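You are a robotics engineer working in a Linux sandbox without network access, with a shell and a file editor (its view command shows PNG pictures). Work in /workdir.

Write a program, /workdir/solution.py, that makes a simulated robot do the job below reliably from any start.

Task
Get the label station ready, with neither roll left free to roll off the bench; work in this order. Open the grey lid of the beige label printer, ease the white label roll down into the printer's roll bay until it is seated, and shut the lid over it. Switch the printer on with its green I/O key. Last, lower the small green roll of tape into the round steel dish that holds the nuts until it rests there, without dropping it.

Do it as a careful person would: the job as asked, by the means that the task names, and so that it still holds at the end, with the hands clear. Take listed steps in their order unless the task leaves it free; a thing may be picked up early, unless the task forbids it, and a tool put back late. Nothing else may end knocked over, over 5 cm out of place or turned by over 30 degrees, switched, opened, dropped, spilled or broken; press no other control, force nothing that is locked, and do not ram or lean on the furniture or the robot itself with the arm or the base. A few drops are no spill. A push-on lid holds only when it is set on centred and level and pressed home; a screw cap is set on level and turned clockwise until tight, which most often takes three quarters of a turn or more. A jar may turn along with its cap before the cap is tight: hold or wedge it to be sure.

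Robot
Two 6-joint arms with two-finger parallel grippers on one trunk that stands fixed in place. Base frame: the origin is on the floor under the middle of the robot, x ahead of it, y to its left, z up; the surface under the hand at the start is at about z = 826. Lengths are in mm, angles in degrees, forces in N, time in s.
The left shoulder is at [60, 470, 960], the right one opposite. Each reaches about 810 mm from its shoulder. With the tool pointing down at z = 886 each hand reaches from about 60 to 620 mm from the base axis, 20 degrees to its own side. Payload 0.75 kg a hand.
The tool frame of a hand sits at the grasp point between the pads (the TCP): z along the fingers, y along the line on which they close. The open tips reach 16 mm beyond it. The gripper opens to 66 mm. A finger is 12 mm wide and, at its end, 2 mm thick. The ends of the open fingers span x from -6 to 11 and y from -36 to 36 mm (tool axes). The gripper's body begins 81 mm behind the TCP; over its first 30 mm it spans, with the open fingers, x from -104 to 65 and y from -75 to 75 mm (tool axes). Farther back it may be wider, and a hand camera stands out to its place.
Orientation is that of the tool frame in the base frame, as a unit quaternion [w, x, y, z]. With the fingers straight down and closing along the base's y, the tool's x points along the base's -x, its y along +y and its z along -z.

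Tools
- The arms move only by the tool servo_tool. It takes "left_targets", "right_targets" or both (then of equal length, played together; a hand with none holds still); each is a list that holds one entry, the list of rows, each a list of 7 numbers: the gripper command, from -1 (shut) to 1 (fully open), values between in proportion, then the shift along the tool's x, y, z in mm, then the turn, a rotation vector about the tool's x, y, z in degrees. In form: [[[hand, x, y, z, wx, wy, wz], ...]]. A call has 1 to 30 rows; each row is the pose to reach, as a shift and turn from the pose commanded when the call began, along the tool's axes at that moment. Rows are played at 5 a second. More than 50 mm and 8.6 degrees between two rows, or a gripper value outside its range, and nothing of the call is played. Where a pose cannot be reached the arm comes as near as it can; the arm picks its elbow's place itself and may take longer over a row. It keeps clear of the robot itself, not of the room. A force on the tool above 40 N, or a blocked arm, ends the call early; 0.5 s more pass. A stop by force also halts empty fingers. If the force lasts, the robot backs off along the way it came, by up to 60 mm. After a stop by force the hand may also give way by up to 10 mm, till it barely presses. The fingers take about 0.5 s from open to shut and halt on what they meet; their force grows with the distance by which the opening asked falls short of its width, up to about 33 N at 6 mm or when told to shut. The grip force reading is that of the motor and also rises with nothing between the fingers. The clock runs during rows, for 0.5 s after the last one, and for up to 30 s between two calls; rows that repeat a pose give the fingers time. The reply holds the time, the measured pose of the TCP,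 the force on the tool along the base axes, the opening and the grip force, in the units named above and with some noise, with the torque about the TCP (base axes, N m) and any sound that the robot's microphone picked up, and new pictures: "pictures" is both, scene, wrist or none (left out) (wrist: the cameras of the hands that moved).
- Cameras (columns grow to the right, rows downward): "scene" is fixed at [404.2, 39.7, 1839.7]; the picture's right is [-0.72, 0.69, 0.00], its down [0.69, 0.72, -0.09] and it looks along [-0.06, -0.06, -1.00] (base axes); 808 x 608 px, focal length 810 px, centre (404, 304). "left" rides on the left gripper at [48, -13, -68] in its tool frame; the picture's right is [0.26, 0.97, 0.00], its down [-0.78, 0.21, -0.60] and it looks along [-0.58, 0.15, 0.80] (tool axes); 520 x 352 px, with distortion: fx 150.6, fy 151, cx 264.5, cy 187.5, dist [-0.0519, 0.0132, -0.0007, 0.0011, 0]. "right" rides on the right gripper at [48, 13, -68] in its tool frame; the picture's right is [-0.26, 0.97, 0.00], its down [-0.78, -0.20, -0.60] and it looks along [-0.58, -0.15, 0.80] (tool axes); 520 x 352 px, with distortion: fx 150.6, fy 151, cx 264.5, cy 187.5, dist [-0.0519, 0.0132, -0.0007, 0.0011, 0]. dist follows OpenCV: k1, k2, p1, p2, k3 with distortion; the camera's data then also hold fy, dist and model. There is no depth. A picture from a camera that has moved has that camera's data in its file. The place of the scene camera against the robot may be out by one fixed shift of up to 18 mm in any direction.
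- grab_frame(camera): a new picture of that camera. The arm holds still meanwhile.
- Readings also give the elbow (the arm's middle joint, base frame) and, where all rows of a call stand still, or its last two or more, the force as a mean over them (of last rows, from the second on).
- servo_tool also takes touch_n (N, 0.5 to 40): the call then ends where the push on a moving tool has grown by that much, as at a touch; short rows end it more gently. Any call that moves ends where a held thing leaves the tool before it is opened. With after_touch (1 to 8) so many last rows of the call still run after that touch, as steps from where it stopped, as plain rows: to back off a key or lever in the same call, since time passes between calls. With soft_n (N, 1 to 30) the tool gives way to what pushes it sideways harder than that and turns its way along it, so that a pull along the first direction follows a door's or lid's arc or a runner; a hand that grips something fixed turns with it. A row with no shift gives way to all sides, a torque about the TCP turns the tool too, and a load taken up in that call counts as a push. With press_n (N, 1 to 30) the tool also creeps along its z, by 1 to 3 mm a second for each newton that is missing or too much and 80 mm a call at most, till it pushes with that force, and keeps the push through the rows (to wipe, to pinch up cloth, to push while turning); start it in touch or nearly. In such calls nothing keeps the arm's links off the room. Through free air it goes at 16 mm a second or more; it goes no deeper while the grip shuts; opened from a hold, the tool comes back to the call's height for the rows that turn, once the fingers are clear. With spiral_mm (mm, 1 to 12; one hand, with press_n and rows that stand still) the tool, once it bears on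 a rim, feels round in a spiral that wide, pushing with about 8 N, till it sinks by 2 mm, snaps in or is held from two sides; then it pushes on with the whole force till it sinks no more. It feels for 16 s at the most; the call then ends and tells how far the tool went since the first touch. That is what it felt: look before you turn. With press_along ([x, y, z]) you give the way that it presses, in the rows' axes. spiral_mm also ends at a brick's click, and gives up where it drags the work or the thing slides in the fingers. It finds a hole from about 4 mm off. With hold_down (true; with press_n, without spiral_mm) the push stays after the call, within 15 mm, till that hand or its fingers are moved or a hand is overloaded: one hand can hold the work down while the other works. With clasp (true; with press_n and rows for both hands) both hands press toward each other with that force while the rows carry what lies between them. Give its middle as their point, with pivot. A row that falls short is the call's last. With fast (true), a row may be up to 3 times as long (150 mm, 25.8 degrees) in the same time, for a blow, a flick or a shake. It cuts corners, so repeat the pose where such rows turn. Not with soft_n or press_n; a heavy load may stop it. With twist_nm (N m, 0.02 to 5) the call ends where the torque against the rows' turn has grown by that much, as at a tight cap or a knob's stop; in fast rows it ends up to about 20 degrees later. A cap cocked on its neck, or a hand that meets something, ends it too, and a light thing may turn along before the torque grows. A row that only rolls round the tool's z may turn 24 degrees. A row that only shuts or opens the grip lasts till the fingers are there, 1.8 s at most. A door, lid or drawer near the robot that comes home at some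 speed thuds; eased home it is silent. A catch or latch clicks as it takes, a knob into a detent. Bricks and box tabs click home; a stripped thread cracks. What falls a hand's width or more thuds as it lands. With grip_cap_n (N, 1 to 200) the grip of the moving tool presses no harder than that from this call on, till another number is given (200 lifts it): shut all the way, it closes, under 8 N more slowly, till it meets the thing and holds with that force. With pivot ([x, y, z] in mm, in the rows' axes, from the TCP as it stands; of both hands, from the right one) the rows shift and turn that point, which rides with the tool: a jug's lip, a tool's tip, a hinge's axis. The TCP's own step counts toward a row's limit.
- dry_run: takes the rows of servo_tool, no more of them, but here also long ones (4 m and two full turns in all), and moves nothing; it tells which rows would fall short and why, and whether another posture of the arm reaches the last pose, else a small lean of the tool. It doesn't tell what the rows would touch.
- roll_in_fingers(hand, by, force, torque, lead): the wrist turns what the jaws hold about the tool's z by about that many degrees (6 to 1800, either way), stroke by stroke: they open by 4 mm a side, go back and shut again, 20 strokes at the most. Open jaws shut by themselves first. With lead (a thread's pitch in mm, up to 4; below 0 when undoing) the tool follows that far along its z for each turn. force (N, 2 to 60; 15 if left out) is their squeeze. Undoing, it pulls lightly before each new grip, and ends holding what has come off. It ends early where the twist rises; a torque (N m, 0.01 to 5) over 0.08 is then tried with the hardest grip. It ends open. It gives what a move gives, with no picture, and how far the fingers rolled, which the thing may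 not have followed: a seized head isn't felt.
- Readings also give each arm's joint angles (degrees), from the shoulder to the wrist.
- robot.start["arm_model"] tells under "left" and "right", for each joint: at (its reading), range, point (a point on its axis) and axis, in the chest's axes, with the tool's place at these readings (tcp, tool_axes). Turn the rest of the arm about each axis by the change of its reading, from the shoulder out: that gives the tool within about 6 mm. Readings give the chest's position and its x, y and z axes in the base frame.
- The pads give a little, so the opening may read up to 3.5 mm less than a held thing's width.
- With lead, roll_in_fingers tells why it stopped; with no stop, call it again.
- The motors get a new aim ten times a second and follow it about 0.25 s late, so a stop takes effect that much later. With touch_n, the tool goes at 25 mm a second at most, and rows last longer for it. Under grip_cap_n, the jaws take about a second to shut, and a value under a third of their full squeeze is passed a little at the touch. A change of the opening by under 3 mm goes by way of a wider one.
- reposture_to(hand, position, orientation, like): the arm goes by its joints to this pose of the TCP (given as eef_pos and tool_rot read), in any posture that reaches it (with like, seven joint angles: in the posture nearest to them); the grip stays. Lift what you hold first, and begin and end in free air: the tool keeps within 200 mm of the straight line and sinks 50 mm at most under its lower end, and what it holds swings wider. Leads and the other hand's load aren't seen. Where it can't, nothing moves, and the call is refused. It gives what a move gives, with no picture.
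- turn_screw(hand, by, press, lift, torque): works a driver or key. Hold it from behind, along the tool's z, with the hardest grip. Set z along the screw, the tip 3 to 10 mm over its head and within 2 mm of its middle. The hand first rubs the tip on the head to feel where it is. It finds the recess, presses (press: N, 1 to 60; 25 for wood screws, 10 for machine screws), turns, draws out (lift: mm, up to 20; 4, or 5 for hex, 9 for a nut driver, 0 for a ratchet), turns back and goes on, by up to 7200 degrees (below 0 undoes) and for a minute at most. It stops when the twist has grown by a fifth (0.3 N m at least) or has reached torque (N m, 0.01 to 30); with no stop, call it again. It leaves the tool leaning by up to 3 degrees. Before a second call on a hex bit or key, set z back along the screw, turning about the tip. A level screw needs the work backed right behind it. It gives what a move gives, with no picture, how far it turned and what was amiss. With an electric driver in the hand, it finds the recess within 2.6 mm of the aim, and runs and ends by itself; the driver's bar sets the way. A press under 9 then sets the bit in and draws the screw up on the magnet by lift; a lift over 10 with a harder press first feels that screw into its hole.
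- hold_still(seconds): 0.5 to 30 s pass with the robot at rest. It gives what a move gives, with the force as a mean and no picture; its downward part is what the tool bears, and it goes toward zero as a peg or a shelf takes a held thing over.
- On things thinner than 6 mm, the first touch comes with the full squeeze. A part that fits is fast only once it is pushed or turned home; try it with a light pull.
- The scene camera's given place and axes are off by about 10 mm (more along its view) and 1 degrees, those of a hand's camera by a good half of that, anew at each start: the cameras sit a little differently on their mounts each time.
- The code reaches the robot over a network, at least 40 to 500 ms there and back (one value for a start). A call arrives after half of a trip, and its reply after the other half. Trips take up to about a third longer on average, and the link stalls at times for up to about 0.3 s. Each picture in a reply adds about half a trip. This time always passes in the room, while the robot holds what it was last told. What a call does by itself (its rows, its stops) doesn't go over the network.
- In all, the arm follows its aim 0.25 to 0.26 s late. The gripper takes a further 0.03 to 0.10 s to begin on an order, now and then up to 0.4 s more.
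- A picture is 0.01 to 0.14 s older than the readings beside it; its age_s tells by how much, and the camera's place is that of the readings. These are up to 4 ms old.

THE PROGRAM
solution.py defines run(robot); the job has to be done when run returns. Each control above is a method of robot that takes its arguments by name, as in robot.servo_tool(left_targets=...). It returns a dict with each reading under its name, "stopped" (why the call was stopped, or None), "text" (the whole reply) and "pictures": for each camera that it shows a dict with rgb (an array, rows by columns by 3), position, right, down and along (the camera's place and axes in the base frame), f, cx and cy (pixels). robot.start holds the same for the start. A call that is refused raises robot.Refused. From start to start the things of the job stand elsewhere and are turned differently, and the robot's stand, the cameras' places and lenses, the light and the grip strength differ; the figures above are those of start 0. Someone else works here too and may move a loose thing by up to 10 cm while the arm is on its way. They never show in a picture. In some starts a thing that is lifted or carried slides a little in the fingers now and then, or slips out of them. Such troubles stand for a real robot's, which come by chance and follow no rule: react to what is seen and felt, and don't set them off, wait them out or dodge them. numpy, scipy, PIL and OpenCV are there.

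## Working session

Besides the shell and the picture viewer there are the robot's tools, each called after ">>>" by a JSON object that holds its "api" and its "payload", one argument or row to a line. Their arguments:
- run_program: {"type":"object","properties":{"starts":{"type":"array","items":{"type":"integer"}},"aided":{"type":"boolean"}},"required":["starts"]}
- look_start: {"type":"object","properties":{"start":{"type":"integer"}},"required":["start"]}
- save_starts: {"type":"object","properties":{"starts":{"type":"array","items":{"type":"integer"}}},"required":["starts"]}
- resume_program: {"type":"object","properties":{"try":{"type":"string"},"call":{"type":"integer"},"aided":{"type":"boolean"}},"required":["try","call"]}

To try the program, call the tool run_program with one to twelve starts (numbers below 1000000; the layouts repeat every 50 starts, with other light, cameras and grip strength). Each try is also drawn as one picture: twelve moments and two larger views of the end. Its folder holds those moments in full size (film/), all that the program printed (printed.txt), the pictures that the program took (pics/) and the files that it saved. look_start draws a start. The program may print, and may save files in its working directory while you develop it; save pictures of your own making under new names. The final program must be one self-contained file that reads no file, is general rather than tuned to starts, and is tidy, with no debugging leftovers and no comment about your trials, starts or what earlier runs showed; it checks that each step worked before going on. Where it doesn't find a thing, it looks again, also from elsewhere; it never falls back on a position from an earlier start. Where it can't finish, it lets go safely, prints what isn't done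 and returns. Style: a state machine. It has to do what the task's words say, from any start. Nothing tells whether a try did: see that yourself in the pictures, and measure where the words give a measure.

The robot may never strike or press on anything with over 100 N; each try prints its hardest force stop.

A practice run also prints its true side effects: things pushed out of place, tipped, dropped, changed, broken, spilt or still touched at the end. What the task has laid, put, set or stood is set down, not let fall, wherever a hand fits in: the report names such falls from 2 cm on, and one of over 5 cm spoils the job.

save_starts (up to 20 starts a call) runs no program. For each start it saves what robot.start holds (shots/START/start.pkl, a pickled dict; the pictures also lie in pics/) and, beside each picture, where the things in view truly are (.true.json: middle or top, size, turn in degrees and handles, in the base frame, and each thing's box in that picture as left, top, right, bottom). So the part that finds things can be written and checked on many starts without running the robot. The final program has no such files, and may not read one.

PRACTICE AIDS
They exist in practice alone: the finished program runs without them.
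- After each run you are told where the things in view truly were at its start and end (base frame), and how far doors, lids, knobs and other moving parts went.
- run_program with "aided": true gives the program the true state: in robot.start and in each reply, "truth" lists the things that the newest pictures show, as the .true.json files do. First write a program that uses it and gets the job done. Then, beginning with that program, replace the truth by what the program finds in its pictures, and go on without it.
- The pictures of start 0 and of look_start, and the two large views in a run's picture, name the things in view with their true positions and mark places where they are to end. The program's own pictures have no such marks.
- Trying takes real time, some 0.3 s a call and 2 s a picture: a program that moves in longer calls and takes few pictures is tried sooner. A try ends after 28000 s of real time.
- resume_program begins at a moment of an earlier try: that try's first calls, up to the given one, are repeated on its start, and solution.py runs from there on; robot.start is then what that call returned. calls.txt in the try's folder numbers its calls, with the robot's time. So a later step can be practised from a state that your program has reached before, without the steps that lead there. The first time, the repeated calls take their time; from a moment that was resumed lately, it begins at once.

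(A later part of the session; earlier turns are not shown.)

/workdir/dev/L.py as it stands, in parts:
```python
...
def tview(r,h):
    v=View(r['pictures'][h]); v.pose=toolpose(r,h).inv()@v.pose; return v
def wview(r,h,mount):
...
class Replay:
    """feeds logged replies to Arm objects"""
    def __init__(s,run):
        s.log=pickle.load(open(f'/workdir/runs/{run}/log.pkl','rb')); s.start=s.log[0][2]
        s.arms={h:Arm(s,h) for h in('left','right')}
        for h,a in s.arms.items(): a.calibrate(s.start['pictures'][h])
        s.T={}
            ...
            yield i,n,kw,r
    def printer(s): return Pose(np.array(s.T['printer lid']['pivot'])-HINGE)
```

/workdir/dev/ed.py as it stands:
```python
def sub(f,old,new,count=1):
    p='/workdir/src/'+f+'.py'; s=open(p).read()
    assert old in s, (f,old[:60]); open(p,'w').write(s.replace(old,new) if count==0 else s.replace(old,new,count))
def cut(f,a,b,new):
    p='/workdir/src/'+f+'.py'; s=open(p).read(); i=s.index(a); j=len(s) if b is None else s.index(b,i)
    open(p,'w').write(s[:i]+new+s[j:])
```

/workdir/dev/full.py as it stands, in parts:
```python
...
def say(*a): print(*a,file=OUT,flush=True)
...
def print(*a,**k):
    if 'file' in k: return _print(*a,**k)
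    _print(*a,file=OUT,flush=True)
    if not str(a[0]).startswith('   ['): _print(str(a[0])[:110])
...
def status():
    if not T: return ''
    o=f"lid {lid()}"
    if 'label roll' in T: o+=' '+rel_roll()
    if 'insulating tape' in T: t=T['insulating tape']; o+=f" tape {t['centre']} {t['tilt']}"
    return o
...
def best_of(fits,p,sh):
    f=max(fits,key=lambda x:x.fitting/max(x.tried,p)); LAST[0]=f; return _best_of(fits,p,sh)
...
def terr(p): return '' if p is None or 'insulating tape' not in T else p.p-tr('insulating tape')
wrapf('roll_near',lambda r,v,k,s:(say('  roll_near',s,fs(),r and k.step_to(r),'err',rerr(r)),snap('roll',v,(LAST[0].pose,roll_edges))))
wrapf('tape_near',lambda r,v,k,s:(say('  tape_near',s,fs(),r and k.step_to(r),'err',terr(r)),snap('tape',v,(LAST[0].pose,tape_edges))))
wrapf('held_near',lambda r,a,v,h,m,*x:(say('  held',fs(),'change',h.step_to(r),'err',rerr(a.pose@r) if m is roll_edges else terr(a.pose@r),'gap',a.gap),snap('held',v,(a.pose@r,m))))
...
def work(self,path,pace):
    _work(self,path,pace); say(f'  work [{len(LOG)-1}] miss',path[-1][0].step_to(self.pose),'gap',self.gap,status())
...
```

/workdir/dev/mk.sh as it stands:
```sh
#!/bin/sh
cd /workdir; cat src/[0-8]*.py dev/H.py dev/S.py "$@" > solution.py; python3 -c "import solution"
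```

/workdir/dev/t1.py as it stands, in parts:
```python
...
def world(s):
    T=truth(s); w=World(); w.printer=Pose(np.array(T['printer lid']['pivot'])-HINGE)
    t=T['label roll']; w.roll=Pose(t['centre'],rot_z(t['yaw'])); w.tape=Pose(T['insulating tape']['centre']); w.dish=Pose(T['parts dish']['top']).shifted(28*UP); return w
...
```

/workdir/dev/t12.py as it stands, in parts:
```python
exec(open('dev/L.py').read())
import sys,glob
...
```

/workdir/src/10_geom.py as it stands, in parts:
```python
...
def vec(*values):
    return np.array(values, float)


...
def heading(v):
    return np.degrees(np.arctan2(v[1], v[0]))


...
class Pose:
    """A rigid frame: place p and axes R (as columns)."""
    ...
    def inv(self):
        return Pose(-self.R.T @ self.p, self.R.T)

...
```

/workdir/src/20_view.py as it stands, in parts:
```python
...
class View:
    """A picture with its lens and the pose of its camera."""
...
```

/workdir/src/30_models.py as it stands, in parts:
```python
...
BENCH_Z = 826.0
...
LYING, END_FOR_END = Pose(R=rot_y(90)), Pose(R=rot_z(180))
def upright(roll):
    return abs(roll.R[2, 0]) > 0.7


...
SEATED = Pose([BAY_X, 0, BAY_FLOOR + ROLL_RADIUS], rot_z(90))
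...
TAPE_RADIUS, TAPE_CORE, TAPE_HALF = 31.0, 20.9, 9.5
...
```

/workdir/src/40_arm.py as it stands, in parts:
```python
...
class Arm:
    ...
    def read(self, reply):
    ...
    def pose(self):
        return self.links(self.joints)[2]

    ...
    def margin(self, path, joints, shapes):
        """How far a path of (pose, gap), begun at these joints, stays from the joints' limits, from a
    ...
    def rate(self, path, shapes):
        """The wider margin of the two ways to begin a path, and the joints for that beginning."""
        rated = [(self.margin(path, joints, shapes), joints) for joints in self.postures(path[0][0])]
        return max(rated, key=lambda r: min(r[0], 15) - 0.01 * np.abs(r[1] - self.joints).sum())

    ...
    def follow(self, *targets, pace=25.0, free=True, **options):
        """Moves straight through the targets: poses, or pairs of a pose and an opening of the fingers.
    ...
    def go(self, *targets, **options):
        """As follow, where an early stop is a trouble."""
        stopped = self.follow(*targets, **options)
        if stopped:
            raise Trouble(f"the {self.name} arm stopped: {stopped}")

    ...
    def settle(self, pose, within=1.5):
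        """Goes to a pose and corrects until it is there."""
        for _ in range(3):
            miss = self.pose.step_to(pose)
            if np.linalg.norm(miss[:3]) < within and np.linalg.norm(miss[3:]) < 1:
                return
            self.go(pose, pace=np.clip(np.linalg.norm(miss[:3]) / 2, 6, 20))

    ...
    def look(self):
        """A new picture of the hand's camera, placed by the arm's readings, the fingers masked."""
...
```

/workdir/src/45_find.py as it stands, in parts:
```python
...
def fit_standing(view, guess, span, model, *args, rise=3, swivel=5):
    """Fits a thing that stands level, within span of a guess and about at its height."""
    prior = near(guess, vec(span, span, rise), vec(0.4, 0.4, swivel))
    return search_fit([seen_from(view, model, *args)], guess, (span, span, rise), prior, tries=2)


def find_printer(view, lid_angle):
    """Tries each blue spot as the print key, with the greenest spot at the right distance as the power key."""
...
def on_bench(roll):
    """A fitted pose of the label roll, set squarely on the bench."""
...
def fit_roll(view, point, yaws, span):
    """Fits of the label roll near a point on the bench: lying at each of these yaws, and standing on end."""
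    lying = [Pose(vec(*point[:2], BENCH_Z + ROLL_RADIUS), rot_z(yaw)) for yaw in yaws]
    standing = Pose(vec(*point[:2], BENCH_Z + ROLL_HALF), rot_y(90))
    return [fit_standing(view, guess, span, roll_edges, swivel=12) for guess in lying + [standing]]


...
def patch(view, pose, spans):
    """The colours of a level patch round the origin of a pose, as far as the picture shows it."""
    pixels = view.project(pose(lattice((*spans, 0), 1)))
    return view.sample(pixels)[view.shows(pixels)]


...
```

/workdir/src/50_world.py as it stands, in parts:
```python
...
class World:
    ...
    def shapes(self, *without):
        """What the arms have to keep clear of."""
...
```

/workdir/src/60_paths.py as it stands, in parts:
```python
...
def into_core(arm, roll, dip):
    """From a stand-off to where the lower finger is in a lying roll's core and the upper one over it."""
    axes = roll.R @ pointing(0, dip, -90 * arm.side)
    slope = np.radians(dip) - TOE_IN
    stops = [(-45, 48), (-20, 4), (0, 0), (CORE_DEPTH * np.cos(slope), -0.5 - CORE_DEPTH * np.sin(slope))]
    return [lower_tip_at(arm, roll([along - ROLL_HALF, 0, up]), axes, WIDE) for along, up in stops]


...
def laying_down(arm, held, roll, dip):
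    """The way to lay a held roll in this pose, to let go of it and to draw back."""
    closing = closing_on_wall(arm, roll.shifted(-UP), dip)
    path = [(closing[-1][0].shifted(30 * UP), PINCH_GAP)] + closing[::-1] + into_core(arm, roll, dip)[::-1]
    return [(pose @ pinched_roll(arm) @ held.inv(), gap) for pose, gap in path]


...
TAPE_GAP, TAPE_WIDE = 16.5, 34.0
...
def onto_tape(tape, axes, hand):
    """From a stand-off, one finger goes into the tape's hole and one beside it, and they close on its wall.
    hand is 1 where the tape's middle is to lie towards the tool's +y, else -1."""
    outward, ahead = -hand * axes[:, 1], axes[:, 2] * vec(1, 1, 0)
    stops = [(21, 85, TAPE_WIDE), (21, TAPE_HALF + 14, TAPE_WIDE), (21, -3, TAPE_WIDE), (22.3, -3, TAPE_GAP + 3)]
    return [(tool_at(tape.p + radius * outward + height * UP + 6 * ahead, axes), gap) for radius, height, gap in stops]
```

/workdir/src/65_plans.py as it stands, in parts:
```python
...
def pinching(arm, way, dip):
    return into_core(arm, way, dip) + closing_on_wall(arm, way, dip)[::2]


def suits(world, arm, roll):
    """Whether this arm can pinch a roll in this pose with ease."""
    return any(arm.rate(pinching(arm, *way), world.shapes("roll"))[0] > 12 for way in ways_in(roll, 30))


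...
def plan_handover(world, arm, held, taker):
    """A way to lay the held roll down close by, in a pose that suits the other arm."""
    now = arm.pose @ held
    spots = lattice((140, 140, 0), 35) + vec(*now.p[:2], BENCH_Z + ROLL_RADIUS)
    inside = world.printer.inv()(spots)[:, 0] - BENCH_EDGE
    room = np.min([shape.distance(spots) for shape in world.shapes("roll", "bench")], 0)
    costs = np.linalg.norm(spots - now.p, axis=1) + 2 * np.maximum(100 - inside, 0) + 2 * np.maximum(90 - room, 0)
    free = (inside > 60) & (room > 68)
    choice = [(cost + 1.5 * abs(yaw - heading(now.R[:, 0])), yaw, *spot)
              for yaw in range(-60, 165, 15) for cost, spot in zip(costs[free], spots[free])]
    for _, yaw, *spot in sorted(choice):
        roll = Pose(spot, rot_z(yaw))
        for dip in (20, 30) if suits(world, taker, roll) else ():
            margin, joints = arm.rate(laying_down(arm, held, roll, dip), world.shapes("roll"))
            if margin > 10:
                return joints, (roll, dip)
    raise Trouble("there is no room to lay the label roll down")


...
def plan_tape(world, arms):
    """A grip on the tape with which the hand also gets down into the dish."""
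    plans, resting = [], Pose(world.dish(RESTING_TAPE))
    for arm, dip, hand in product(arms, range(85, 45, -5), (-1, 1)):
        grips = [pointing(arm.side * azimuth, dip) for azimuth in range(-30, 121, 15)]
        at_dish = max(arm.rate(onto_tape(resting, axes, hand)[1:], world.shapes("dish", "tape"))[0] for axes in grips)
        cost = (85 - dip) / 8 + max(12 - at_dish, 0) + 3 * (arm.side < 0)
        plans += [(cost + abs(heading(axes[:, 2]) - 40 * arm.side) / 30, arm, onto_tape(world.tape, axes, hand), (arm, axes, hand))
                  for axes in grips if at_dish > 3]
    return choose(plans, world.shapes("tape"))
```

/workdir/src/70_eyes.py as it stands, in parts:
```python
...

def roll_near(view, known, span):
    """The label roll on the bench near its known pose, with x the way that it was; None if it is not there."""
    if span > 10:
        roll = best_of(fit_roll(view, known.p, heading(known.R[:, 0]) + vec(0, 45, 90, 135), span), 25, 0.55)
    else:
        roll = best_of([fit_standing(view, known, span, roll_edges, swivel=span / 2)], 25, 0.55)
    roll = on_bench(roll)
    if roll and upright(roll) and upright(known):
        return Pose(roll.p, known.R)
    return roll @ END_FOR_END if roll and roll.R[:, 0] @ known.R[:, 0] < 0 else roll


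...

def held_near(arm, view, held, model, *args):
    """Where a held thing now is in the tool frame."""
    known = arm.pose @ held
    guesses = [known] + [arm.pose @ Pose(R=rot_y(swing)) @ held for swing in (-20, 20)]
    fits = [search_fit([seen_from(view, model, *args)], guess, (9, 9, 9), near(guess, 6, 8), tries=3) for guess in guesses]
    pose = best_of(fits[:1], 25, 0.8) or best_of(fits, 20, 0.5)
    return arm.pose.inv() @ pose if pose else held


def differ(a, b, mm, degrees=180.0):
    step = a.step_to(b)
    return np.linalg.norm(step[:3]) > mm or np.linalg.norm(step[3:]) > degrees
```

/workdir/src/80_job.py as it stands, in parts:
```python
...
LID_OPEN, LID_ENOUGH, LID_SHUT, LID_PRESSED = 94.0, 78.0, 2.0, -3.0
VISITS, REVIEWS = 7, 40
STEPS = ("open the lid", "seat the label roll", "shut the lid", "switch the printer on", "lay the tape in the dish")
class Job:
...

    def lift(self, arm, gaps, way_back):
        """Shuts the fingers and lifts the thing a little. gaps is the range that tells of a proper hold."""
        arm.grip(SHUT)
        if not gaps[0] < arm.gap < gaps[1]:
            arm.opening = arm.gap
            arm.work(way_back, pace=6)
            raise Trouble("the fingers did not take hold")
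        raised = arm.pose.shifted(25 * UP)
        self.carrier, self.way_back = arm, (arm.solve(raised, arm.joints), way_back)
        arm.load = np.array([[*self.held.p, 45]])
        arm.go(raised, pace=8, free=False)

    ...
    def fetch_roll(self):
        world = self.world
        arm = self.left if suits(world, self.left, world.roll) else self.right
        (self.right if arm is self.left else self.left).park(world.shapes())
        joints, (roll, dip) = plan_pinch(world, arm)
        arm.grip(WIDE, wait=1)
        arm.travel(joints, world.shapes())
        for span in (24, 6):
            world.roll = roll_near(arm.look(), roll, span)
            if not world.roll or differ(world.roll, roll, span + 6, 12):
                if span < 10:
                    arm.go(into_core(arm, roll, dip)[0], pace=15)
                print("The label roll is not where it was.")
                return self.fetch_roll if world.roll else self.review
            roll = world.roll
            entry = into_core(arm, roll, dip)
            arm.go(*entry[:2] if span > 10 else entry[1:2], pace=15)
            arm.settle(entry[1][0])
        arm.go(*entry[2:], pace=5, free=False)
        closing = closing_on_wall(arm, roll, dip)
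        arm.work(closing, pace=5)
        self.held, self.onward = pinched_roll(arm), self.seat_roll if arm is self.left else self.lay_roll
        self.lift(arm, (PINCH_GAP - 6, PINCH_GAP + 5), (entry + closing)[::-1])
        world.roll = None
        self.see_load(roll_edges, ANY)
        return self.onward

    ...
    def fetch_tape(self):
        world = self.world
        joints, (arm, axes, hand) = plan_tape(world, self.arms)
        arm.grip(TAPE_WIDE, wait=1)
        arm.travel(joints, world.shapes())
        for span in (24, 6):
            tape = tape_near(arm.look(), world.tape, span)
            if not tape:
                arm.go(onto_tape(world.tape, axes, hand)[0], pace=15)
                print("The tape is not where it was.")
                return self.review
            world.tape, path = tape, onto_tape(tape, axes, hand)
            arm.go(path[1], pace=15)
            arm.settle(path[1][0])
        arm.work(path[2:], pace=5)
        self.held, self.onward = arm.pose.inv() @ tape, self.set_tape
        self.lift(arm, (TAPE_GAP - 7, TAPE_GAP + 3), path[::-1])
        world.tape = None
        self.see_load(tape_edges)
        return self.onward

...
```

View /workdir/dev/c.jpg

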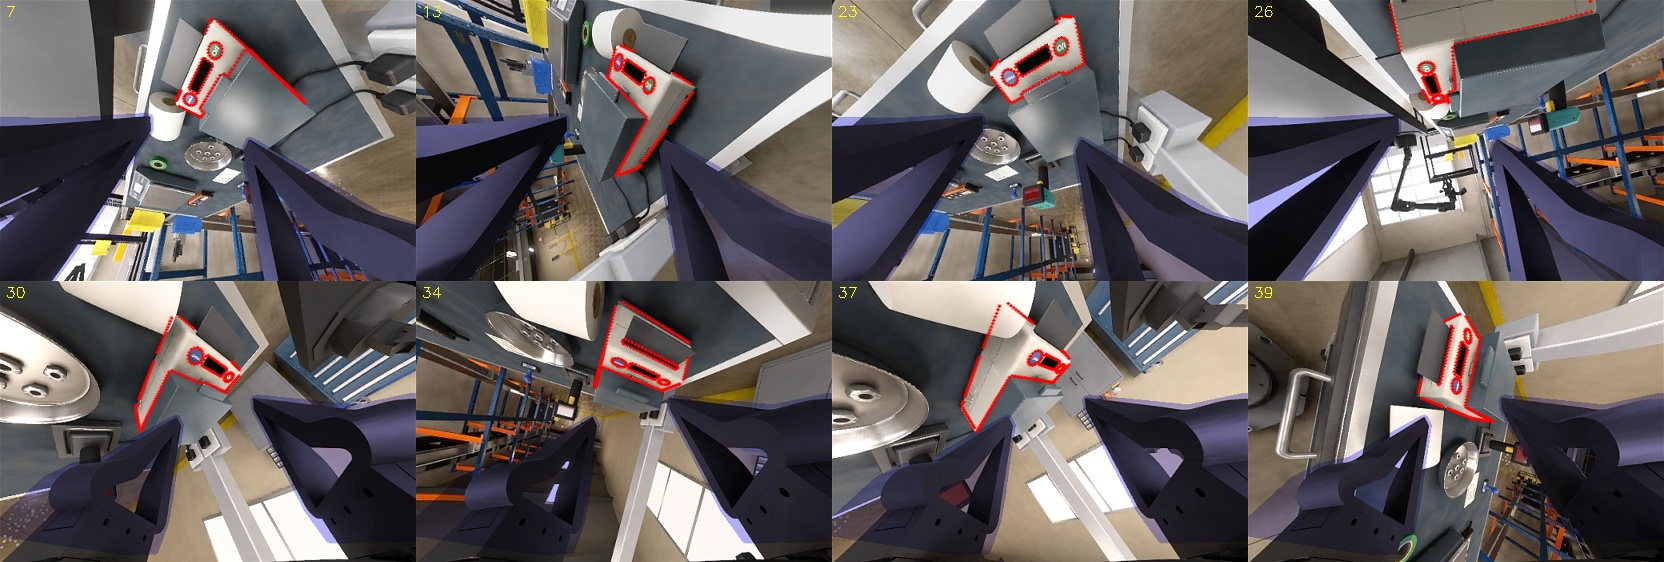

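```bash
cd /workdir; python3 - <<'EOF'
exec(open('/workdir/dev/ed.py').read())
sub('65_plans','''def suits(world, arm, roll):
    """Whether this arm can pinch a roll in this pose with ease."""
    return any(arm.rate(pinching(arm, *way), world.shapes("roll"))[0] > 12 for''','''def suits(world, arm, roll, margin):
    """Whether this arm can pinch a roll in this pose with so much margin."""
    return any(arm.rate(pinching(arm, *way), world.shapes("roll"))[0] > margin for''')
sub('65_plans','suits(world, taker, roll)','suits(world, taker, roll, 13)')
sub('60_paths','stops = [(-45, 48), (-20, 4), (0, 0),','stops = [(-55, 70), (-40, 46), (-20, 4), (0, 0),')
sub('60_paths','''stops = [(21, 85, TAPE_WIDE), (21, TAPE_HALF + 14, TAPE_WIDE),''','''stops = [(21, 85, TAPE_WIDE), (21, 50, TAPE_WIDE), (21, TAPE_HALF + 12, TAPE_WIDE),''')
sub('60_paths','''             (21, -3''','''             (21, -3''') if 0 else None
cut('70_eyes','def roll_near','def held_near','''def roll_near(view, known):
    """The label roll on the bench near its known pose, with x the way that it was; None if it is not there."""
    roll = best_of([fit_standing(view, known, 6, roll_edges, swivel=3)], 25, 0.8)
    roll = on_bench(roll or best_of(fit_roll(view, known.p, heading(known.R[:, 0]) + vec(0, 45, 90, 135), 24), 25, 0.55))
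    if roll and upright(roll) and upright(known):
        return Pose(roll.p, known.R)
    return roll @ END_FOR_END if roll and roll.R[:, 0] @ known.R[:, 0] < 0 else roll


def tape_near(view, known):
    tape = best_of([fit_standing(view, known, 24, tape_edges)], 25, 0.55)
    return tape and Pose(vec(*tape.p[:2], (tape.p[2] + BENCH_Z + TAPE_HALF) / 2))


''')
sub('80_job','''    def lift(self, arm, gaps''','''    def close_in(self, arm, known, see, way):
        """Brings the hand up to a thing along the first three stops of its way in, with a look at each.
        Returns where the thing was last seen, and whether the hand has got there."""
        for stage in range(3):
            arm.follow(way(known)[stage], pace=12, free=False, touch_n=12)
            seen = see(arm.look(), known)
            if not seen or differ(seen, known, 8, 10):
                print("A thing is not where it was; looking again.")
                arm.go(way(known)[0], pace=12, free=False)
                return seen, False
            known = seen
        arm.settle(way(known)[2][0])
        return known, True

    def lift(self, arm, gaps''')
cut('80_job','''        for span in (24, 6):
            world.roll = roll_near''','''        closing = closing_on_wall''','''        roll, there = self.close_in(arm, roll, roll_near, lambda pose: into_core(arm, pose, dip))
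        world.roll = roll
        if not there:
            return self.fetch_roll if roll else self.review
        entry = into_core(arm, roll, dip)
        arm.go(*entry[3:], pace=5, free=False)
''')
cut('80_job','''        for span in (24, 6):
            tape = tape_near''','''        self.held, self.onward = arm.pose.inv() @ tape''','''        tape, there = self.close_in(arm, world.tape, tape_near, lambda pose: onto_tape(pose, axes, hand))
        world.tape = tape
        if not there:
            return self.fetch_tape if tape else self.review
        path = onto_tape(tape, axes, hand)
        arm.work(path[3:], pace=5)
''')
sub('80_job','suits(world, self.left, world.roll)','suits(world, self.left, world.roll, 9)')
sub('80_job','VISITS, REVIEWS = 7, 40','VISITS, REVIEWS = 10, 50')
sub('65_plans','onto_tape(resting, axes, hand)[1:]','onto_tape(resting, axes, hand)[2:]')
p='/workdir/dev/full.py'; s=open(p).read()
s=s.replace("lambda r,v,k,s:(say('  roll_near',s,","lambda r,v,k:(say('  roll_near',").replace("lambda r,v,k,s:(say('  tape_near',s,","lambda r,v,k:(say('  tape_near',")
open(p,'w').write(s)
EOF
cat > dev/t14.py <<'EOF'
exec(open('dev/L.py').read())
import sys,glob
for f in sorted(glob.glob(sys.argv[1]+'/log.pkl')):
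    rp=Replay(f.split('/')[1]); fix=None; o=set()
    for i,n,kw,r in rp:
        if kw.get('camera')!='scene': continue
        v=View(r['pictures']['scene']); P=rp.printer()
        if fix is None: fix=P@find_printer(v,0).inv()
        v.pose=fix@v.pose; pan=np.median(patch(v,P@Pose([-14,0,-1]),(1,50)))
        ra=lambda c,sp: round(float(np.median(patch(v,P@Pose(c),sp))/pan),1)
        op=rp.T['printer lid']['now']>45; inb=np.linalg.norm(P.inv()(rp.T['label roll']['centre'])-SEATED.p)<20
        o.add(('open' if op else 'shut',ra([100,-54,-1],(35,2)),ra([100,54,-1],(35,2)))+((('full' if inb else 'empty'),ra([103,0,5],(15,20))) if op else ()))
    print(f.split('/')[1],sorted(o))
EOF
python3 dev/t14.py 'runs/01[78]*' | tr -d "'"; dev/mk.sh dev/full.py
```

```text
017_start0 [(open, 1.0, 0.9, empty, 0.3), (open, 1.0, 0.9, full, 1.1), (shut, 0.4, 0.4)]
017_start4 [(open, 0.9, 0.8, full, 1.1), (open, 1.0, 0.9, empty, 0.1), (shut, 0.3, 0.4)]
018_start1 [(open, 1.0, 0.9, full, 1.0), (open, 1.0, 1.0, empty, 0.2), (shut, 0.3, 0.4)]
018_start12 [(open, 0.9, 0.9, full, 1.1), (open, 1.0, 1.0, empty, 0.3), (shut, 0.4, 0.4)]
018_start2 [(open, 1.0, 0.9, empty, 0.3), (open, 1.0, 0.9, full, 1.0), (shut, 0.4, 0.4)]
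018_start3 [(open, 0.9, 0.9, full, 1.1), (open, 1.0, 0.9, empty, 0.3), (shut, 0.4, 0.4)]
018_start4 [(open, 0.9, 0.8, full, 1.1), (open, 1.0, 0.9, empty, 0.1), (shut, 0.3, 0.4)]
018_start5 [(open, 1.0, 0.8, full, 1.1), (open, 1.0, 0.9, empty, 0.2), (shut, 0.4, 0.4)]
018_start6 [(open, 0.9, 0.9, full, 1.1), (open, 1.0, 1.0, empty, 0.2), (shut, 0.4, 0.4)]
018_start8 [(open, 1.0, 0.9, empty, 0.2), (open, 1.0, 0.9, full, 1.1), (shut, 0.4, 0.4)]
```

>>> {"api": "run_program", "payload": {
  "starts": [2,7,9,10,11,13,14,15],
  "aided": true
}}

```text
start 2: the program ran to its end; ended at 258 s after 152 calls; force stops 0; side effects: none; picture: runs/019_start2/film.png
truly, at the start (base frame, mm): printer lid middle [457.0, 95.0, 928.0], turned to -0.0 degrees (shut 0.0, open 105.0); label roll middle [330.0, -30.0, 864.0], turned 100.0 degrees; printer power key middle [355.0, 135.0, 901.0], slid to -0.0 (shut 0.0, open 2.0); insulating tape middle [362.0, -269.0, 835.0], turned -33.0 degrees; parts dish top [490.0, -110.0, 840.0], turned -90.0 degrees; print key middle [355.0, 55.0, 901.0], slid to -0.0 (shut 0.0, open 2.0); label printer middle [417.0, 95.0, 864.0], turned -90.0 degrees; nut middle [460.0, -122.0, 844.0], turned 25.0 degrees; nut middle [488.0, -113.0, 844.0], turned 2.0 degrees; nut middle [482.0, -80.0, 844.0], turned -21.0 degrees; nut middle [494.0, -141.0, 844.0], turned -90.0 degrees; steel parts dish middle [490.0, -110.0, 847.0], turned -90.0 degrees; nut middle [516.0, -126.0, 844.0], turned -67.0 degrees; nut middle [520.0, -99.0, 844.0], turned -44.0 degrees; label printer plug middle [585.0, 263.0, 906.0], turned 0.0 degrees; label printer cord middle [559.0, 187.0, 836.0]
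truly, at the end (base frame, mm): printer lid middle [576.0, 94.0, 974.0], turned to 102.1 degrees (shut 0.0, open 105.0); label roll middle [449.0, 95.0, 876.0], turned 91.0 degrees; printer's roll bay top [457.0, 98.0, 838.0], turned -92.0 degrees; printer power key middle [356.0, 141.0, 901.0], slid to -0.0 (shut 0.0, open 2.0); insulating tape middle [362.0, -269.0, 835.0], turned -33.0 degrees; parts dish top [490.0, -110.0, 840.0], turned -90.0 degrees; scale power key middle [322.0, -560.0, 869.0], slid to -0.0 (shut 0.0, open 2.0); tare key middle [322.0, -600.0, 869.0], slid to -0.0 (shut 0.0, open 2.0); parts scale middle [425.0, -485.0, 863.0], turned -90.0 degrees
truly, parts that move: printer lid turns from 0 (shut) to 105 (open) degrees: -0 at the start, -0 to 102.1 on the way, 102.1 at the end; printer power key slides from 0 (shut) to 2 (open) mm: -0 at the start, -0 to -0 on the way, -0 at the end; print key slides from 0 (shut) to 2 (open) mm: -0 at the start, -0 to -0 on the way, -0 at the end; scale power key slides from 0 (shut) to 2 (open) mm: -0 at the start, -0 to -0 on the way, -0 at the end; tare key slides from 0 (shut) to 2 (open) mm: -0 at the start, -0 to -0 on the way, -0 at the end; scanner trigger slides from 0 (shut) to 4 (open) mm: -0 at the start, -0 to -0 on the way, -0 at the end; left bench drawer slides from 0 (shut) to 360 (open) mm: 0 at the start, 0 to 0 on the way, 0 at the end
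shut_lid: the hand cannot get there
shut_lid: the hand cannot get there
shut_lid: the hand cannot get there
shut_lid: the hand cannot get there
shut_lid: the hand cannot get there
shut_lid: the hand cannot get there
shut_lid: the hand cannot get there
shut_lid: the hand cannot get there
shut_lid: the hand cannot get there
shut_lid: the hand cannot get there
Not done: shut the lid; switch the printer on; lay the tape in the dish.
find_station open_lid fetch_roll lay_roll fetch_roll seat_roll check_bay shut_lid recover shut_lid recover shut_lid recover shut_lid recover shut_lid recover shut_lid recover shut_lid recover shut_lid recover shut_lid recover shut_lid recover give_up cpu 39

start 7: the program ran to its end; ended at 299 s after 151 calls; force stops 0; side effects: none; picture: runs/019_start7/film.png
truly, at the start (base frame, mm): printer lid middle [507.0, 45.0, 928.0], turned to -0.0 degrees (shut 0.0, open 105.0); label roll middle [397.0, -234.0, 864.0], turned -24.0 degrees; printer power key middle [405.0, 85.0, 901.0], slid to -0.0 (shut 0.0, open 2.0); insulating tape middle [523.0, -292.0, 835.0], turned -97.0 degrees; parts dish top [540.0, -160.0, 840.0], turned -90.0 degrees; print key middle [405.0, 5.0, 901.0], slid to -0.0 (shut 0.0, open 2.0); nut middle [510.0, -172.0, 844.0], turned 25.0 degrees; nut middle [538.0, -163.0, 844.0], turned 2.0 degrees; nut middle [544.0, -191.0, 844.0], turned -90.0 degrees; nut middle [532.0, -130.0, 844.0], turned -21.0 degrees; steel parts dish middle [540.0, -160.0, 847.0], turned -90.0 degrees; nut middle [566.0, -176.0, 844.0], turned -67.0 degrees; nut middle [570.0, -149.0, 844.0], turned -44.0 degrees; label printer middle [467.0, 45.0, 864.0], turned -90.0 degrees
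truly, at the end (base frame, mm): printer lid middle [507.0, 45.0, 928.0], turned to -0.0 degrees (shut 0.0, open 105.0); printer's roll bay top [508.0, 45.0, 838.0], turned -90.0 degrees; printer power key middle [405.0, 85.0, 901.0], slid to -0.0 (shut 0.0, open 2.0); insulating tape middle [541.0, -159.0, 857.0], turned -93.0 degrees; parts dish top [540.0, -160.0, 840.0], turned -90.0 degrees; scale power key middle [372.0, -610.0, 869.0], slid to -0.0 (shut 0.0, open 2.0); tare key middle [372.0, -650.0, 869.0], slid to -0.0 (shut 0.0, open 2.0); parts scale middle [475.0, -535.0, 863.0], turned -90.0 degrees
truly, parts that move: printer lid turns from 0 (shut) to 105 (open) degrees: -0 at the start, -0 to 93.8 on the way, -0 at the end; printer power key slides from 0 (shut) to 2 (open) mm: -0 at the start, -0 to 1.5 on the way, -0 at the end; print key slides from 0 (shut) to 2 (open) mm: -0 at the start, -0 to -0 on the way, -0 at the end; scale power key slides from 0 (shut) to 2 (open) mm: -0 at the start, -0 to -0 on the way, -0 at the end; tare key slides from 0 (shut) to 2 (open) mm: -0 at the start, -0 to -0 on the way, -0 at the end; scanner trigger slides from 0 (shut) to 4 (open) mm: -0 at the start, -0 to -0 on the way, -0 at the end; left bench drawer slides from 0 (shut) to 360 (open) mm: 0 at the start, 0 to 0 on the way, 0 at the end
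The label station is ready.
find_station open_lid fetch_roll lay_roll fetch_roll seat_roll check_bay shut_lid switch_on fetch_tape set_tape cpu 32

start 9: the program ran to its end; ended at 272 s after 151 calls; force stops 0; side effects: none; picture: runs/019_start9/film.png
truly, at the start (base frame, mm): printer lid middle [457.0, 45.0, 928.0], turned to -0.0 degrees (shut 0.0, open 105.0); label roll middle [354.0, -152.0, 864.0], turned 15.0 degrees; printer power key middle [355.0, 85.0, 901.0], slid to -0.0 (shut 0.0, open 2.0); insulating tape middle [328.0, -307.0, 835.0], turned -130.0 degrees; parts dish top [490.0, -160.0, 840.0], turned -90.0 degrees; print key middle [355.0, 5.0, 901.0], slid to -0.0 (shut 0.0, open 2.0); label printer middle [417.0, 45.0, 864.0], turned -90.0 degrees; nut middle [460.0, -172.0, 844.0], turned 25.0 degrees; nut middle [482.0, -130.0, 844.0], turned -21.0 degrees; nut middle [488.0, -163.0, 844.0], turned 2.0 degrees; steel parts dish middle [490.0, -160.0, 847.0], turned -90.0 degrees; nut middle [494.0, -191.0, 844.0], turned -90.0 degrees; nut middle [516.0, -176.0, 844.0], turned -67.0 degrees; nut middle [520.0, -149.0, 844.0], turned -44.0 degrees; label printer plug middle [585.0, 213.0, 906.0], turned 0.0 degrees; label printer cord middle [559.0, 137.0, 836.0]
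truly, at the end (base frame, mm): printer lid middle [457.0, 45.0, 928.0], turned to -0.0 degrees (shut 0.0, open 105.0); printer's roll bay top [458.0, 45.0, 838.0], turned -90.0 degrees; printer power key middle [355.0, 85.0, 901.0], slid to -0.0 (shut 0.0, open 2.0); insulating tape middle [495.0, -160.0, 857.0], turned -112.0 degrees; parts dish top [490.0, -160.0, 840.0], turned -90.0 degrees; scale power key middle [322.0, -610.0, 869.0], slid to -0.0 (shut 0.0, open 2.0); tare key middle [322.0, -650.0, 869.0], slid to -0.0 (shut 0.0, open 2.0); parts scale middle [425.0, -535.0, 863.0], turned -90.0 degrees
truly, parts that move: printer lid turns from 0 (shut) to 105 (open) degrees: -0 at the start, -0 to 92.4 on the way, -0 at the end; printer power key slides from 0 (shut) to 2 (open) mm: -0 at the start, -0 to 1.3 on the way, -0 at the end; print key slides from 0 (shut) to 2 (open) mm: -0 at the start, -0 to -0 on the way, -0 at the end; scale power key slides from 0 (shut) to 2 (open) mm: -0 at the start, -0 to -0 on the way, -0 at the end; tare key slides from 0 (shut) to 2 (open) mm: -0 at the start, -0 to -0 on the way, -0 at the end; scanner trigger slides from 0 (shut) to 4 (open) mm: -0 at the start, -0 to -0 on the way, -0 at the end; left bench drawer slides from 0 (shut) to 360 (open) mm: 0 at the start, 0 to 0 on the way, 0 at the end; right bench drawer slides from 0 (shut) to 360 (open) mm: 0 at the start, 0 to 0 on the way, 0 at the end
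The label station is ready.
find_station open_lid fetch_roll lay_roll fetch_roll seat_roll check_bay shut_lid switch_on fetch_tape set_tape cpu 32

start 10: the program ran to its end; ended at 467 s after 251 calls; force stops 0; side effects: none; picture: runs/019_start10/film.png
truly, at the start (base frame, mm): printer lid middle [507.0, 95.0, 928.0], turned to -0.0 degrees (shut 0.0, open 105.0); label roll middle [350.0, -60.0, 864.0], turned -14.0 degrees; printer power key middle [405.0, 135.0, 901.0], slid to -0.0 (shut 0.0, open 2.0); insulating tape middle [361.0, -260.0, 835.0], turned -103.0 degrees; parts dish top [540.0, -110.0, 840.0], turned -90.0 degrees; print key middle [405.0, 55.0, 901.0], slid to -0.0 (shut 0.0, open 2.0); label printer middle [467.0, 95.0, 864.0], turned -90.0 degrees; nut middle [510.0, -122.0, 844.0], turned 25.0 degrees; nut middle [532.0, -80.0, 844.0], turned -21.0 degrees; nut middle [538.0, -113.0, 844.0], turned 2.0 degrees; nut middle [544.0, -141.0, 844.0], turned -90.0 degrees; steel parts dish middle [540.0, -110.0, 847.0], turned -90.0 degrees; nut middle [566.0, -126.0, 844.0], turned -67.0 degrees; nut middle [570.0, -99.0, 844.0], turned -44.0 degrees
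truly, at the end (base frame, mm): printer lid middle [613.0, 95.0, 980.0], turned to 91.6 degrees (shut 0.0, open 105.0); label roll middle [389.0, -94.0, 864.0], turned -16.0 degrees; printer's roll bay top [508.0, 95.0, 838.0], turned -90.0 degrees; printer power key middle [405.0, 135.0, 901.0], slid to -0.0 (shut 0.0, open 2.0); insulating tape middle [361.0, -260.0, 835.0], turned -103.0 degrees; parts dish top [578.0, -110.0, 840.0], turned -100.0 degrees; scale power key middle [372.0, -560.0, 869.0], slid to -0.0 (shut 0.0, open 2.0); tare key middle [372.0, -600.0, 869.0], slid to -0.0 (shut 0.0, open 2.0); parts scale middle [475.0, -485.0, 863.0], turned -90.0 degrees
truly, parts that move: printer lid turns from 0 (shut) to 105 (open) degrees: -0 at the start, -0 to 93 on the way, 91.6 at the end; printer power key slides from 0 (shut) to 2 (open) mm: -0 at the start, -0 to -0 on the way, -0 at the end; print key slides from 0 (shut) to 2 (open) mm: -0 at the start, -0 to -0 on the way, -0 at the end; scale power key slides from 0 (shut) to 2 (open) mm: -0 at the start, -0 to -0 on the way, -0 at the end; tare key slides from 0 (shut) to 2 (open) mm: -0 at the start, -0 to -0 on the way, -0 at the end; left bench drawer slides from 0 (shut) to 360 (open) mm: 0 at the start, 0 to 0 on the way, 0 at the end; scanner trigger slides from 0 (shut) to 4 (open) mm: -0 at the start, -0 to -0 on the way, -0 at the end
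fetch_roll: the fingers did not take hold
fetch_roll: the fingers did not take hold
fetch_roll: the fingers did not take hold
fetch_roll: the fingers did not take hold
fetch_roll: the fingers did not take hold
fetch_roll: the fingers did not take hold
fetch_roll: the fingers did not take hold
fetch_roll: the fingers did not take hold
fetch_roll: the fingers did not take hold
Not done: seat the label roll; shut the lid; switch the printer on; lay the tape in the dish.
find_station open_lid fetch_roll recover fetch_roll recover fetch_roll recover fetch_roll recover fetch_roll recover fetch_roll lay_roll fetch_roll recover fetch_roll recover fetch_roll recover fetch_roll recover give_up cpu 53

start 11: the program ran to its end; ended at 312 s after 174 calls; force stops 0; side effects: none; picture: runs/019_start11/film.png
truly, at the start (base frame, mm): printer lid middle [507.0, 95.0, 928.0], turned to -0.0 degrees (shut 0.0, open 105.0); label roll middle [391.0, -76.0, 864.0], turned 13.0 degrees; printer power key middle [405.0, 135.0, 901.0], slid to -0.0 (shut 0.0, open 2.0); insulating tape middle [362.0, -229.0, 835.0], turned 107.0 degrees; parts dish top [540.0, -110.0, 840.0], turned -90.0 degrees; print key middle [405.0, 55.0, 901.0], slid to -0.0 (shut 0.0, open 2.0); label printer middle [467.0, 95.0, 864.0], turned -90.0 degrees; nut middle [510.0, -122.0, 844.0], turned 25.0 degrees; nut middle [532.0, -80.0, 844.0], turned -21.0 degrees; nut middle [538.0, -113.0, 844.0], turned 2.0 degrees; nut middle [544.0, -141.0, 844.0], turned -90.0 degrees; steel parts dish middle [540.0, -110.0, 847.0], turned -90.0 degrees; nut middle [566.0, -126.0, 844.0], turned -67.0 degrees; nut middle [570.0, -99.0, 844.0], turned -44.0 degrees
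truly, at the end (base frame, mm): printer lid middle [507.0, 96.0, 928.0], turned to -0.0 degrees (shut 0.0, open 105.0); printer power key middle [405.0, 135.0, 901.0], slid to -0.0 (shut 0.0, open 2.0); insulating tape middle [543.0, -110.0, 857.0], turned 107.0 degrees; parts dish top [540.0, -110.0, 840.0], turned -90.0 degrees; scale power key middle [372.0, -560.0, 869.0], slid to -0.0 (shut 0.0, open 2.0); tare key middle [372.0, -600.0, 869.0], slid to -0.0 (shut 0.0, open 2.0); parts scale middle [475.0, -485.0, 863.0], turned -90.0 degrees
truly, parts that move: printer lid turns from 0 (shut) to 105 (open) degrees: -0 at the start, -0 to 93.9 on the way, -0 at the end; printer power key slides from 0 (shut) to 2 (open) mm: -0 at the start, -0 to 1.5 on the way, -0 at the end; print key slides from 0 (shut) to 2 (open) mm: -0 at the start, -0 to -0 on the way, -0 at the end; scale power key slides from 0 (shut) to 2 (open) mm: -0 at the start, -0 to -0 on the way, -0 at the end; tare key slides from 0 (shut) to 2 (open) mm: -0 at the start, -0 to -0 on the way, -0 at the end; scanner trigger slides from 0 (shut) to 4 (open) mm: -0 at the start, -0 to -0 on the way, -0 at the end; left bench drawer slides from 0 (shut) to 360 (open) mm: 0 at the start, 0 to 0 on the way, 0 at the end; right bench drawer slides from 0 (shut) to 360 (open) mm: 0 at the start, 0 to 0 on the way, 0 at the end
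A thing is not where it was; looking again.
fetch_roll: the hand cannot get there
fetch_roll: the hand cannot get there
fetch_roll: the hand cannot get there
fetch_roll: the hand cannot get there
fetch_roll: the hand cannot get there
fetch_roll: the hand cannot get there
fetch_roll: the hand cannot get there
fetch_roll: the hand cannot get there
The label station is ready.
find_station open_lid fetch_roll fetch_roll recover fetch_roll recover fetch_roll recover fetch_roll recover fetch_roll recover fetch_roll recover fetch_roll recover fetch_roll recover fetch_roll seat_roll check_bay shut_lid switch_on fetch_tape set_tape cpu 57

start 13: the program ran to its end; ended at 277 s after 147 calls; force stops 0; side effects: none; picture: runs/019_start13/film.png
truly, at the start (base frame, mm): printer lid middle [407.0, 145.0, 928.0], turned to -0.0 degrees (shut 0.0, open 105.0); label roll middle [276.0, -38.0, 864.0], turned -36.0 degrees; printer power key middle [305.0, 185.0, 901.0], slid to -0.0 (shut 0.0, open 2.0); insulating tape middle [320.0, -205.0, 835.0], turned 70.0 degrees; parts dish top [440.0, -60.0, 840.0], turned -90.0 degrees; print key middle [305.0, 105.0, 901.0], slid to -0.0 (shut 0.0, open 2.0); scale power key middle [272.0, -510.0, 869.0], slid to -0.0 (shut 0.0, open 2.0); tare key middle [272.0, -550.0, 869.0], slid to -0.0 (shut 0.0, open 2.0); parts scale middle [375.0, -435.0, 863.0], turned -90.0 degrees; label printer middle [367.0, 145.0, 864.0], turned -90.0 degrees; label printer plug middle [535.0, 313.0, 906.0], turned 0.0 degrees; label printer cord middle [509.0, 237.0, 836.0]; nut middle [432.0, -30.0, 844.0], turned -21.0 degrees; barcode scanner middle [588.0, 10.0, 922.0], turned -90.0 degrees; come key middle [607.0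, -470.0, 854.0], slid to -0.0 (shut 0.0, open 2.0); down key middle [607.0, -504.0, 854.0], slid to -0.0 (shut 0.0, open 2.0)
truly, at the end (base frame, mm): printer lid middle [407.0, 145.0, 928.0], turned to -0.0 degrees (shut 0.0, open 105.0); printer power key middle [305.0, 185.0, 901.0], slid to -0.0 (shut 0.0, open 2.0); insulating tape middle [440.0, -59.0, 857.0], turned 70.0 degrees; parts dish top [440.0, -60.0, 840.0], turned -90.0 degrees; scale power key middle [272.0, -510.0, 869.0], slid to -0.0 (shut 0.0, open 2.0); tare key middle [272.0, -550.0, 869.0], slid to -0.0 (shut 0.0, open 2.0); parts scale middle [375.0, -435.0, 863.0], turned -90.0 degrees; label printer plug middle [535.0, 313.0, 906.0], turned 0.0 degrees
truly, parts that move: printer lid turns from 0 (shut) to 105 (open) degrees: -0 at the start, -0 to 94.1 on the way, -0 at the end; printer power key slides from 0 (shut) to 2 (open) mm: -0 at the start, -0 to 1.5 on the way, -0 at the end; print key slides from 0 (shut) to 2 (open) mm: -0 at the start, -0 to -0 on the way, -0 at the end; scale power key slides from 0 (shut) to 2 (open) mm: -0 at the start, -0 to -0 on the way, -0 at the end; tare key slides from 0 (shut) to 2 (open) mm: -0 at the start, -0 to -0 on the way, -0 at the end; come key slides from 0 (shut) to 2 (open) mm: -0 at the start, -0 to -0 on the way, -0 at the end; down key slides from 0 (shut) to 2 (open) mm: -0 at the start, -0 to -0 on the way, -0 at the end; remote power key slides from 0 (shut) to 2 (open) mm: -0 at the start, -0 to -0 on the way, -0 at the end
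The label station is ready.
find_station open_lid fetch_roll seat_roll check_bay shut_lid switch_on fetch_tape set_tape cpu 28

start 14: the program ran to its end; ended at 390 s after 212 calls; force stops 0; side effects: none; picture: runs/019_start14/film.png
truly, at the start (base frame, mm): printer lid middle [457.0, 95.0, 928.0], turned to -0.0 degrees (shut 0.0, open 105.0); label roll middle [304.0, -169.0, 864.0], turned 43.0 degrees; printer power key middle [355.0, 135.0, 901.0], slid to -0.0 (shut 0.0, open 2.0); insulating tape middle [419.0, -260.0, 835.0], turned -136.0 degrees; parts dish top [490.0, -110.0, 840.0], turned -90.0 degrees; print key middle [355.0, 55.0, 901.0], slid to -0.0 (shut 0.0, open 2.0); label printer middle [417.0, 95.0, 864.0], turned -90.0 degrees; nut middle [460.0, -122.0, 844.0], turned 25.0 degrees; nut middle [494.0, -141.0, 844.0], turned -90.0 degrees; nut middle [488.0, -113.0, 844.0], turned 2.0 degrees; nut middle [482.0, -80.0, 844.0], turned -21.0 degrees; steel parts dish middle [490.0, -110.0, 847.0], turned -90.0 degrees; nut middle [516.0, -126.0, 844.0], turned -67.0 degrees; nut middle [520.0, -99.0, 844.0], turned -44.0 degrees; label printer plug middle [585.0, 263.0, 906.0], turned 0.0 degrees; barcode scanner middle [638.0, -40.0, 922.0], turned -90.0 degrees
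truly, at the end (base frame, mm): printer lid middle [457.0, 95.0, 928.0], turned to -0.0 degrees (shut 0.0, open 105.0); printer's roll bay top [458.0, 95.0, 838.0], turned -90.0 degrees; printer power key middle [355.0, 135.0, 901.0], slid to -0.0 (shut 0.0, open 2.0); insulating tape middle [491.0, -108.0, 857.0], turned -120.0 degrees; parts dish top [490.0, -110.0, 840.0], turned -90.0 degrees; scale power key middle [322.0, -560.0, 869.0], slid to -0.0 (shut 0.0, open 2.0); tare key middle [322.0, -600.0, 869.0], slid to -0.0 (shut 0.0, open 2.0); parts scale middle [425.0, -485.0, 863.0], turned -90.0 degrees
truly, parts that move: printer lid turns from 0 (shut) to 105 (open) degrees: -0 at the start, -0 to 92.2 on the way, -0 at the end; printer power key slides from 0 (shut) to 2 (open) mm: -0 at the start, -0 to 1.5 on the way, -0 at the end; print key slides from 0 (shut) to 2 (open) mm: -0 at the start, -0 to -0 on the way, -0 at the end; scale power key slides from 0 (shut) to 2 (open) mm: -0 at the start, -0 to -0 on the way, -0 at the end; tare key slides from 0 (shut) to 2 (open) mm: -0 at the start, -0 to -0 on the way, -0 at the end; scanner trigger slides from 0 (shut) to 4 (open) mm: -0 at the start, -0 to -0 on the way, -0 at the end; left bench drawer slides from 0 (shut) to 360 (open) mm: 0 at the start, 0 to 0 on the way, 0 at the end
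fetch_roll: the fingers did not take hold
The label station is ready.
find_station open_lid fetch_roll lay_roll fetch_roll recover fetch_roll lay_roll fetch_roll seat_roll check_bay shut_lid switch_on fetch_tape set_tape cpu 40

start 15: the program ran to its end; ended at 291 s after 157 calls; force stops 0; side effects: none; picture: runs/019_start15/film.png
truly, at the start (base frame, mm): printer lid middle [457.0, 45.0, 928.0], turned to -0.0 degrees (shut 0.0, open 105.0); label roll middle [353.0, -132.0, 864.0], turned -167.0 degrees; printer power key middle [355.0, 85.0, 901.0], slid to -0.0 (shut 0.0, open 2.0); insulating tape middle [499.0, -320.0, 835.0], turned 8.0 degrees; parts dish top [490.0, -160.0, 840.0], turned -90.0 degrees; print key middle [355.0, 5.0, 901.0], slid to -0.0 (shut 0.0, open 2.0); nut middle [460.0, -172.0, 844.0], turned 25.0 degrees; label printer middle [417.0, 45.0, 864.0], turned -90.0 degrees; nut middle [482.0, -130.0, 844.0], turned -21.0 degrees; nut middle [488.0, -163.0, 844.0], turned 2.0 degrees; steel parts dish middle [490.0, -160.0, 847.0], turned -90.0 degrees; nut middle [494.0, -191.0, 844.0], turned -90.0 degrees; nut middle [516.0, -176.0, 844.0], turned -67.0 degrees; nut middle [520.0, -149.0, 844.0], turned -44.0 degrees
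truly, at the end (base frame, mm): printer lid middle [457.0, 45.0, 928.0], turned to -0.0 degrees (shut 0.0, open 105.0); printer's roll bay top [458.0, 45.0, 838.0], turned -90.0 degrees; printer power key middle [355.0, 85.0, 901.0], slid to -0.0 (shut 0.0, open 2.0); insulating tape middle [491.0, -158.0, 857.0], turned 8.0 degrees; parts dish top [490.0, -160.0, 840.0], turned -90.0 degrees; scale power key middle [322.0, -610.0, 869.0], slid to -0.0 (shut 0.0, open 2.0); tare key middle [322.0, -650.0, 869.0], slid to -0.0 (shut 0.0, open 2.0); parts scale middle [425.0, -535.0, 863.0], turned -90.0 degrees
truly, parts that move: printer lid turns from 0 (shut) to 105 (open) degrees: -0 at the start, -0 to 92.9 on the way, -0 at the end; printer power key slides from 0 (shut) to 2 (open) mm: -0 at the start, -0 to 1.5 on the way, -0 at the end; print key slides from 0 (shut) to 2 (open) mm: -0 at the start, -0 to -0 on the way, -0 at the end; scale power key slides from 0 (shut) to 2 (open) mm: -0 at the start, -0 to -0 on the way, -0 at the end; tare key slides from 0 (shut) to 2 (open) mm: -0 at the start, -0 to -0 on the way, -0 at the end; scanner trigger slides from 0 (shut) to 4 (open) mm: -0 at the start, -0 to -0 on the way, -0 at the end; left bench drawer slides from 0 (shut) to 360 (open) mm: 0 at the start, 0 to 0 on the way, 0 at the end
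A thing is not where it was; looking again.
The label station is ready.
find_station open_lid fetch_roll lay_roll fetch_roll seat_roll check_bay shut_lid switch_on fetch_tape fetch_tape set_tape cpu 34
```

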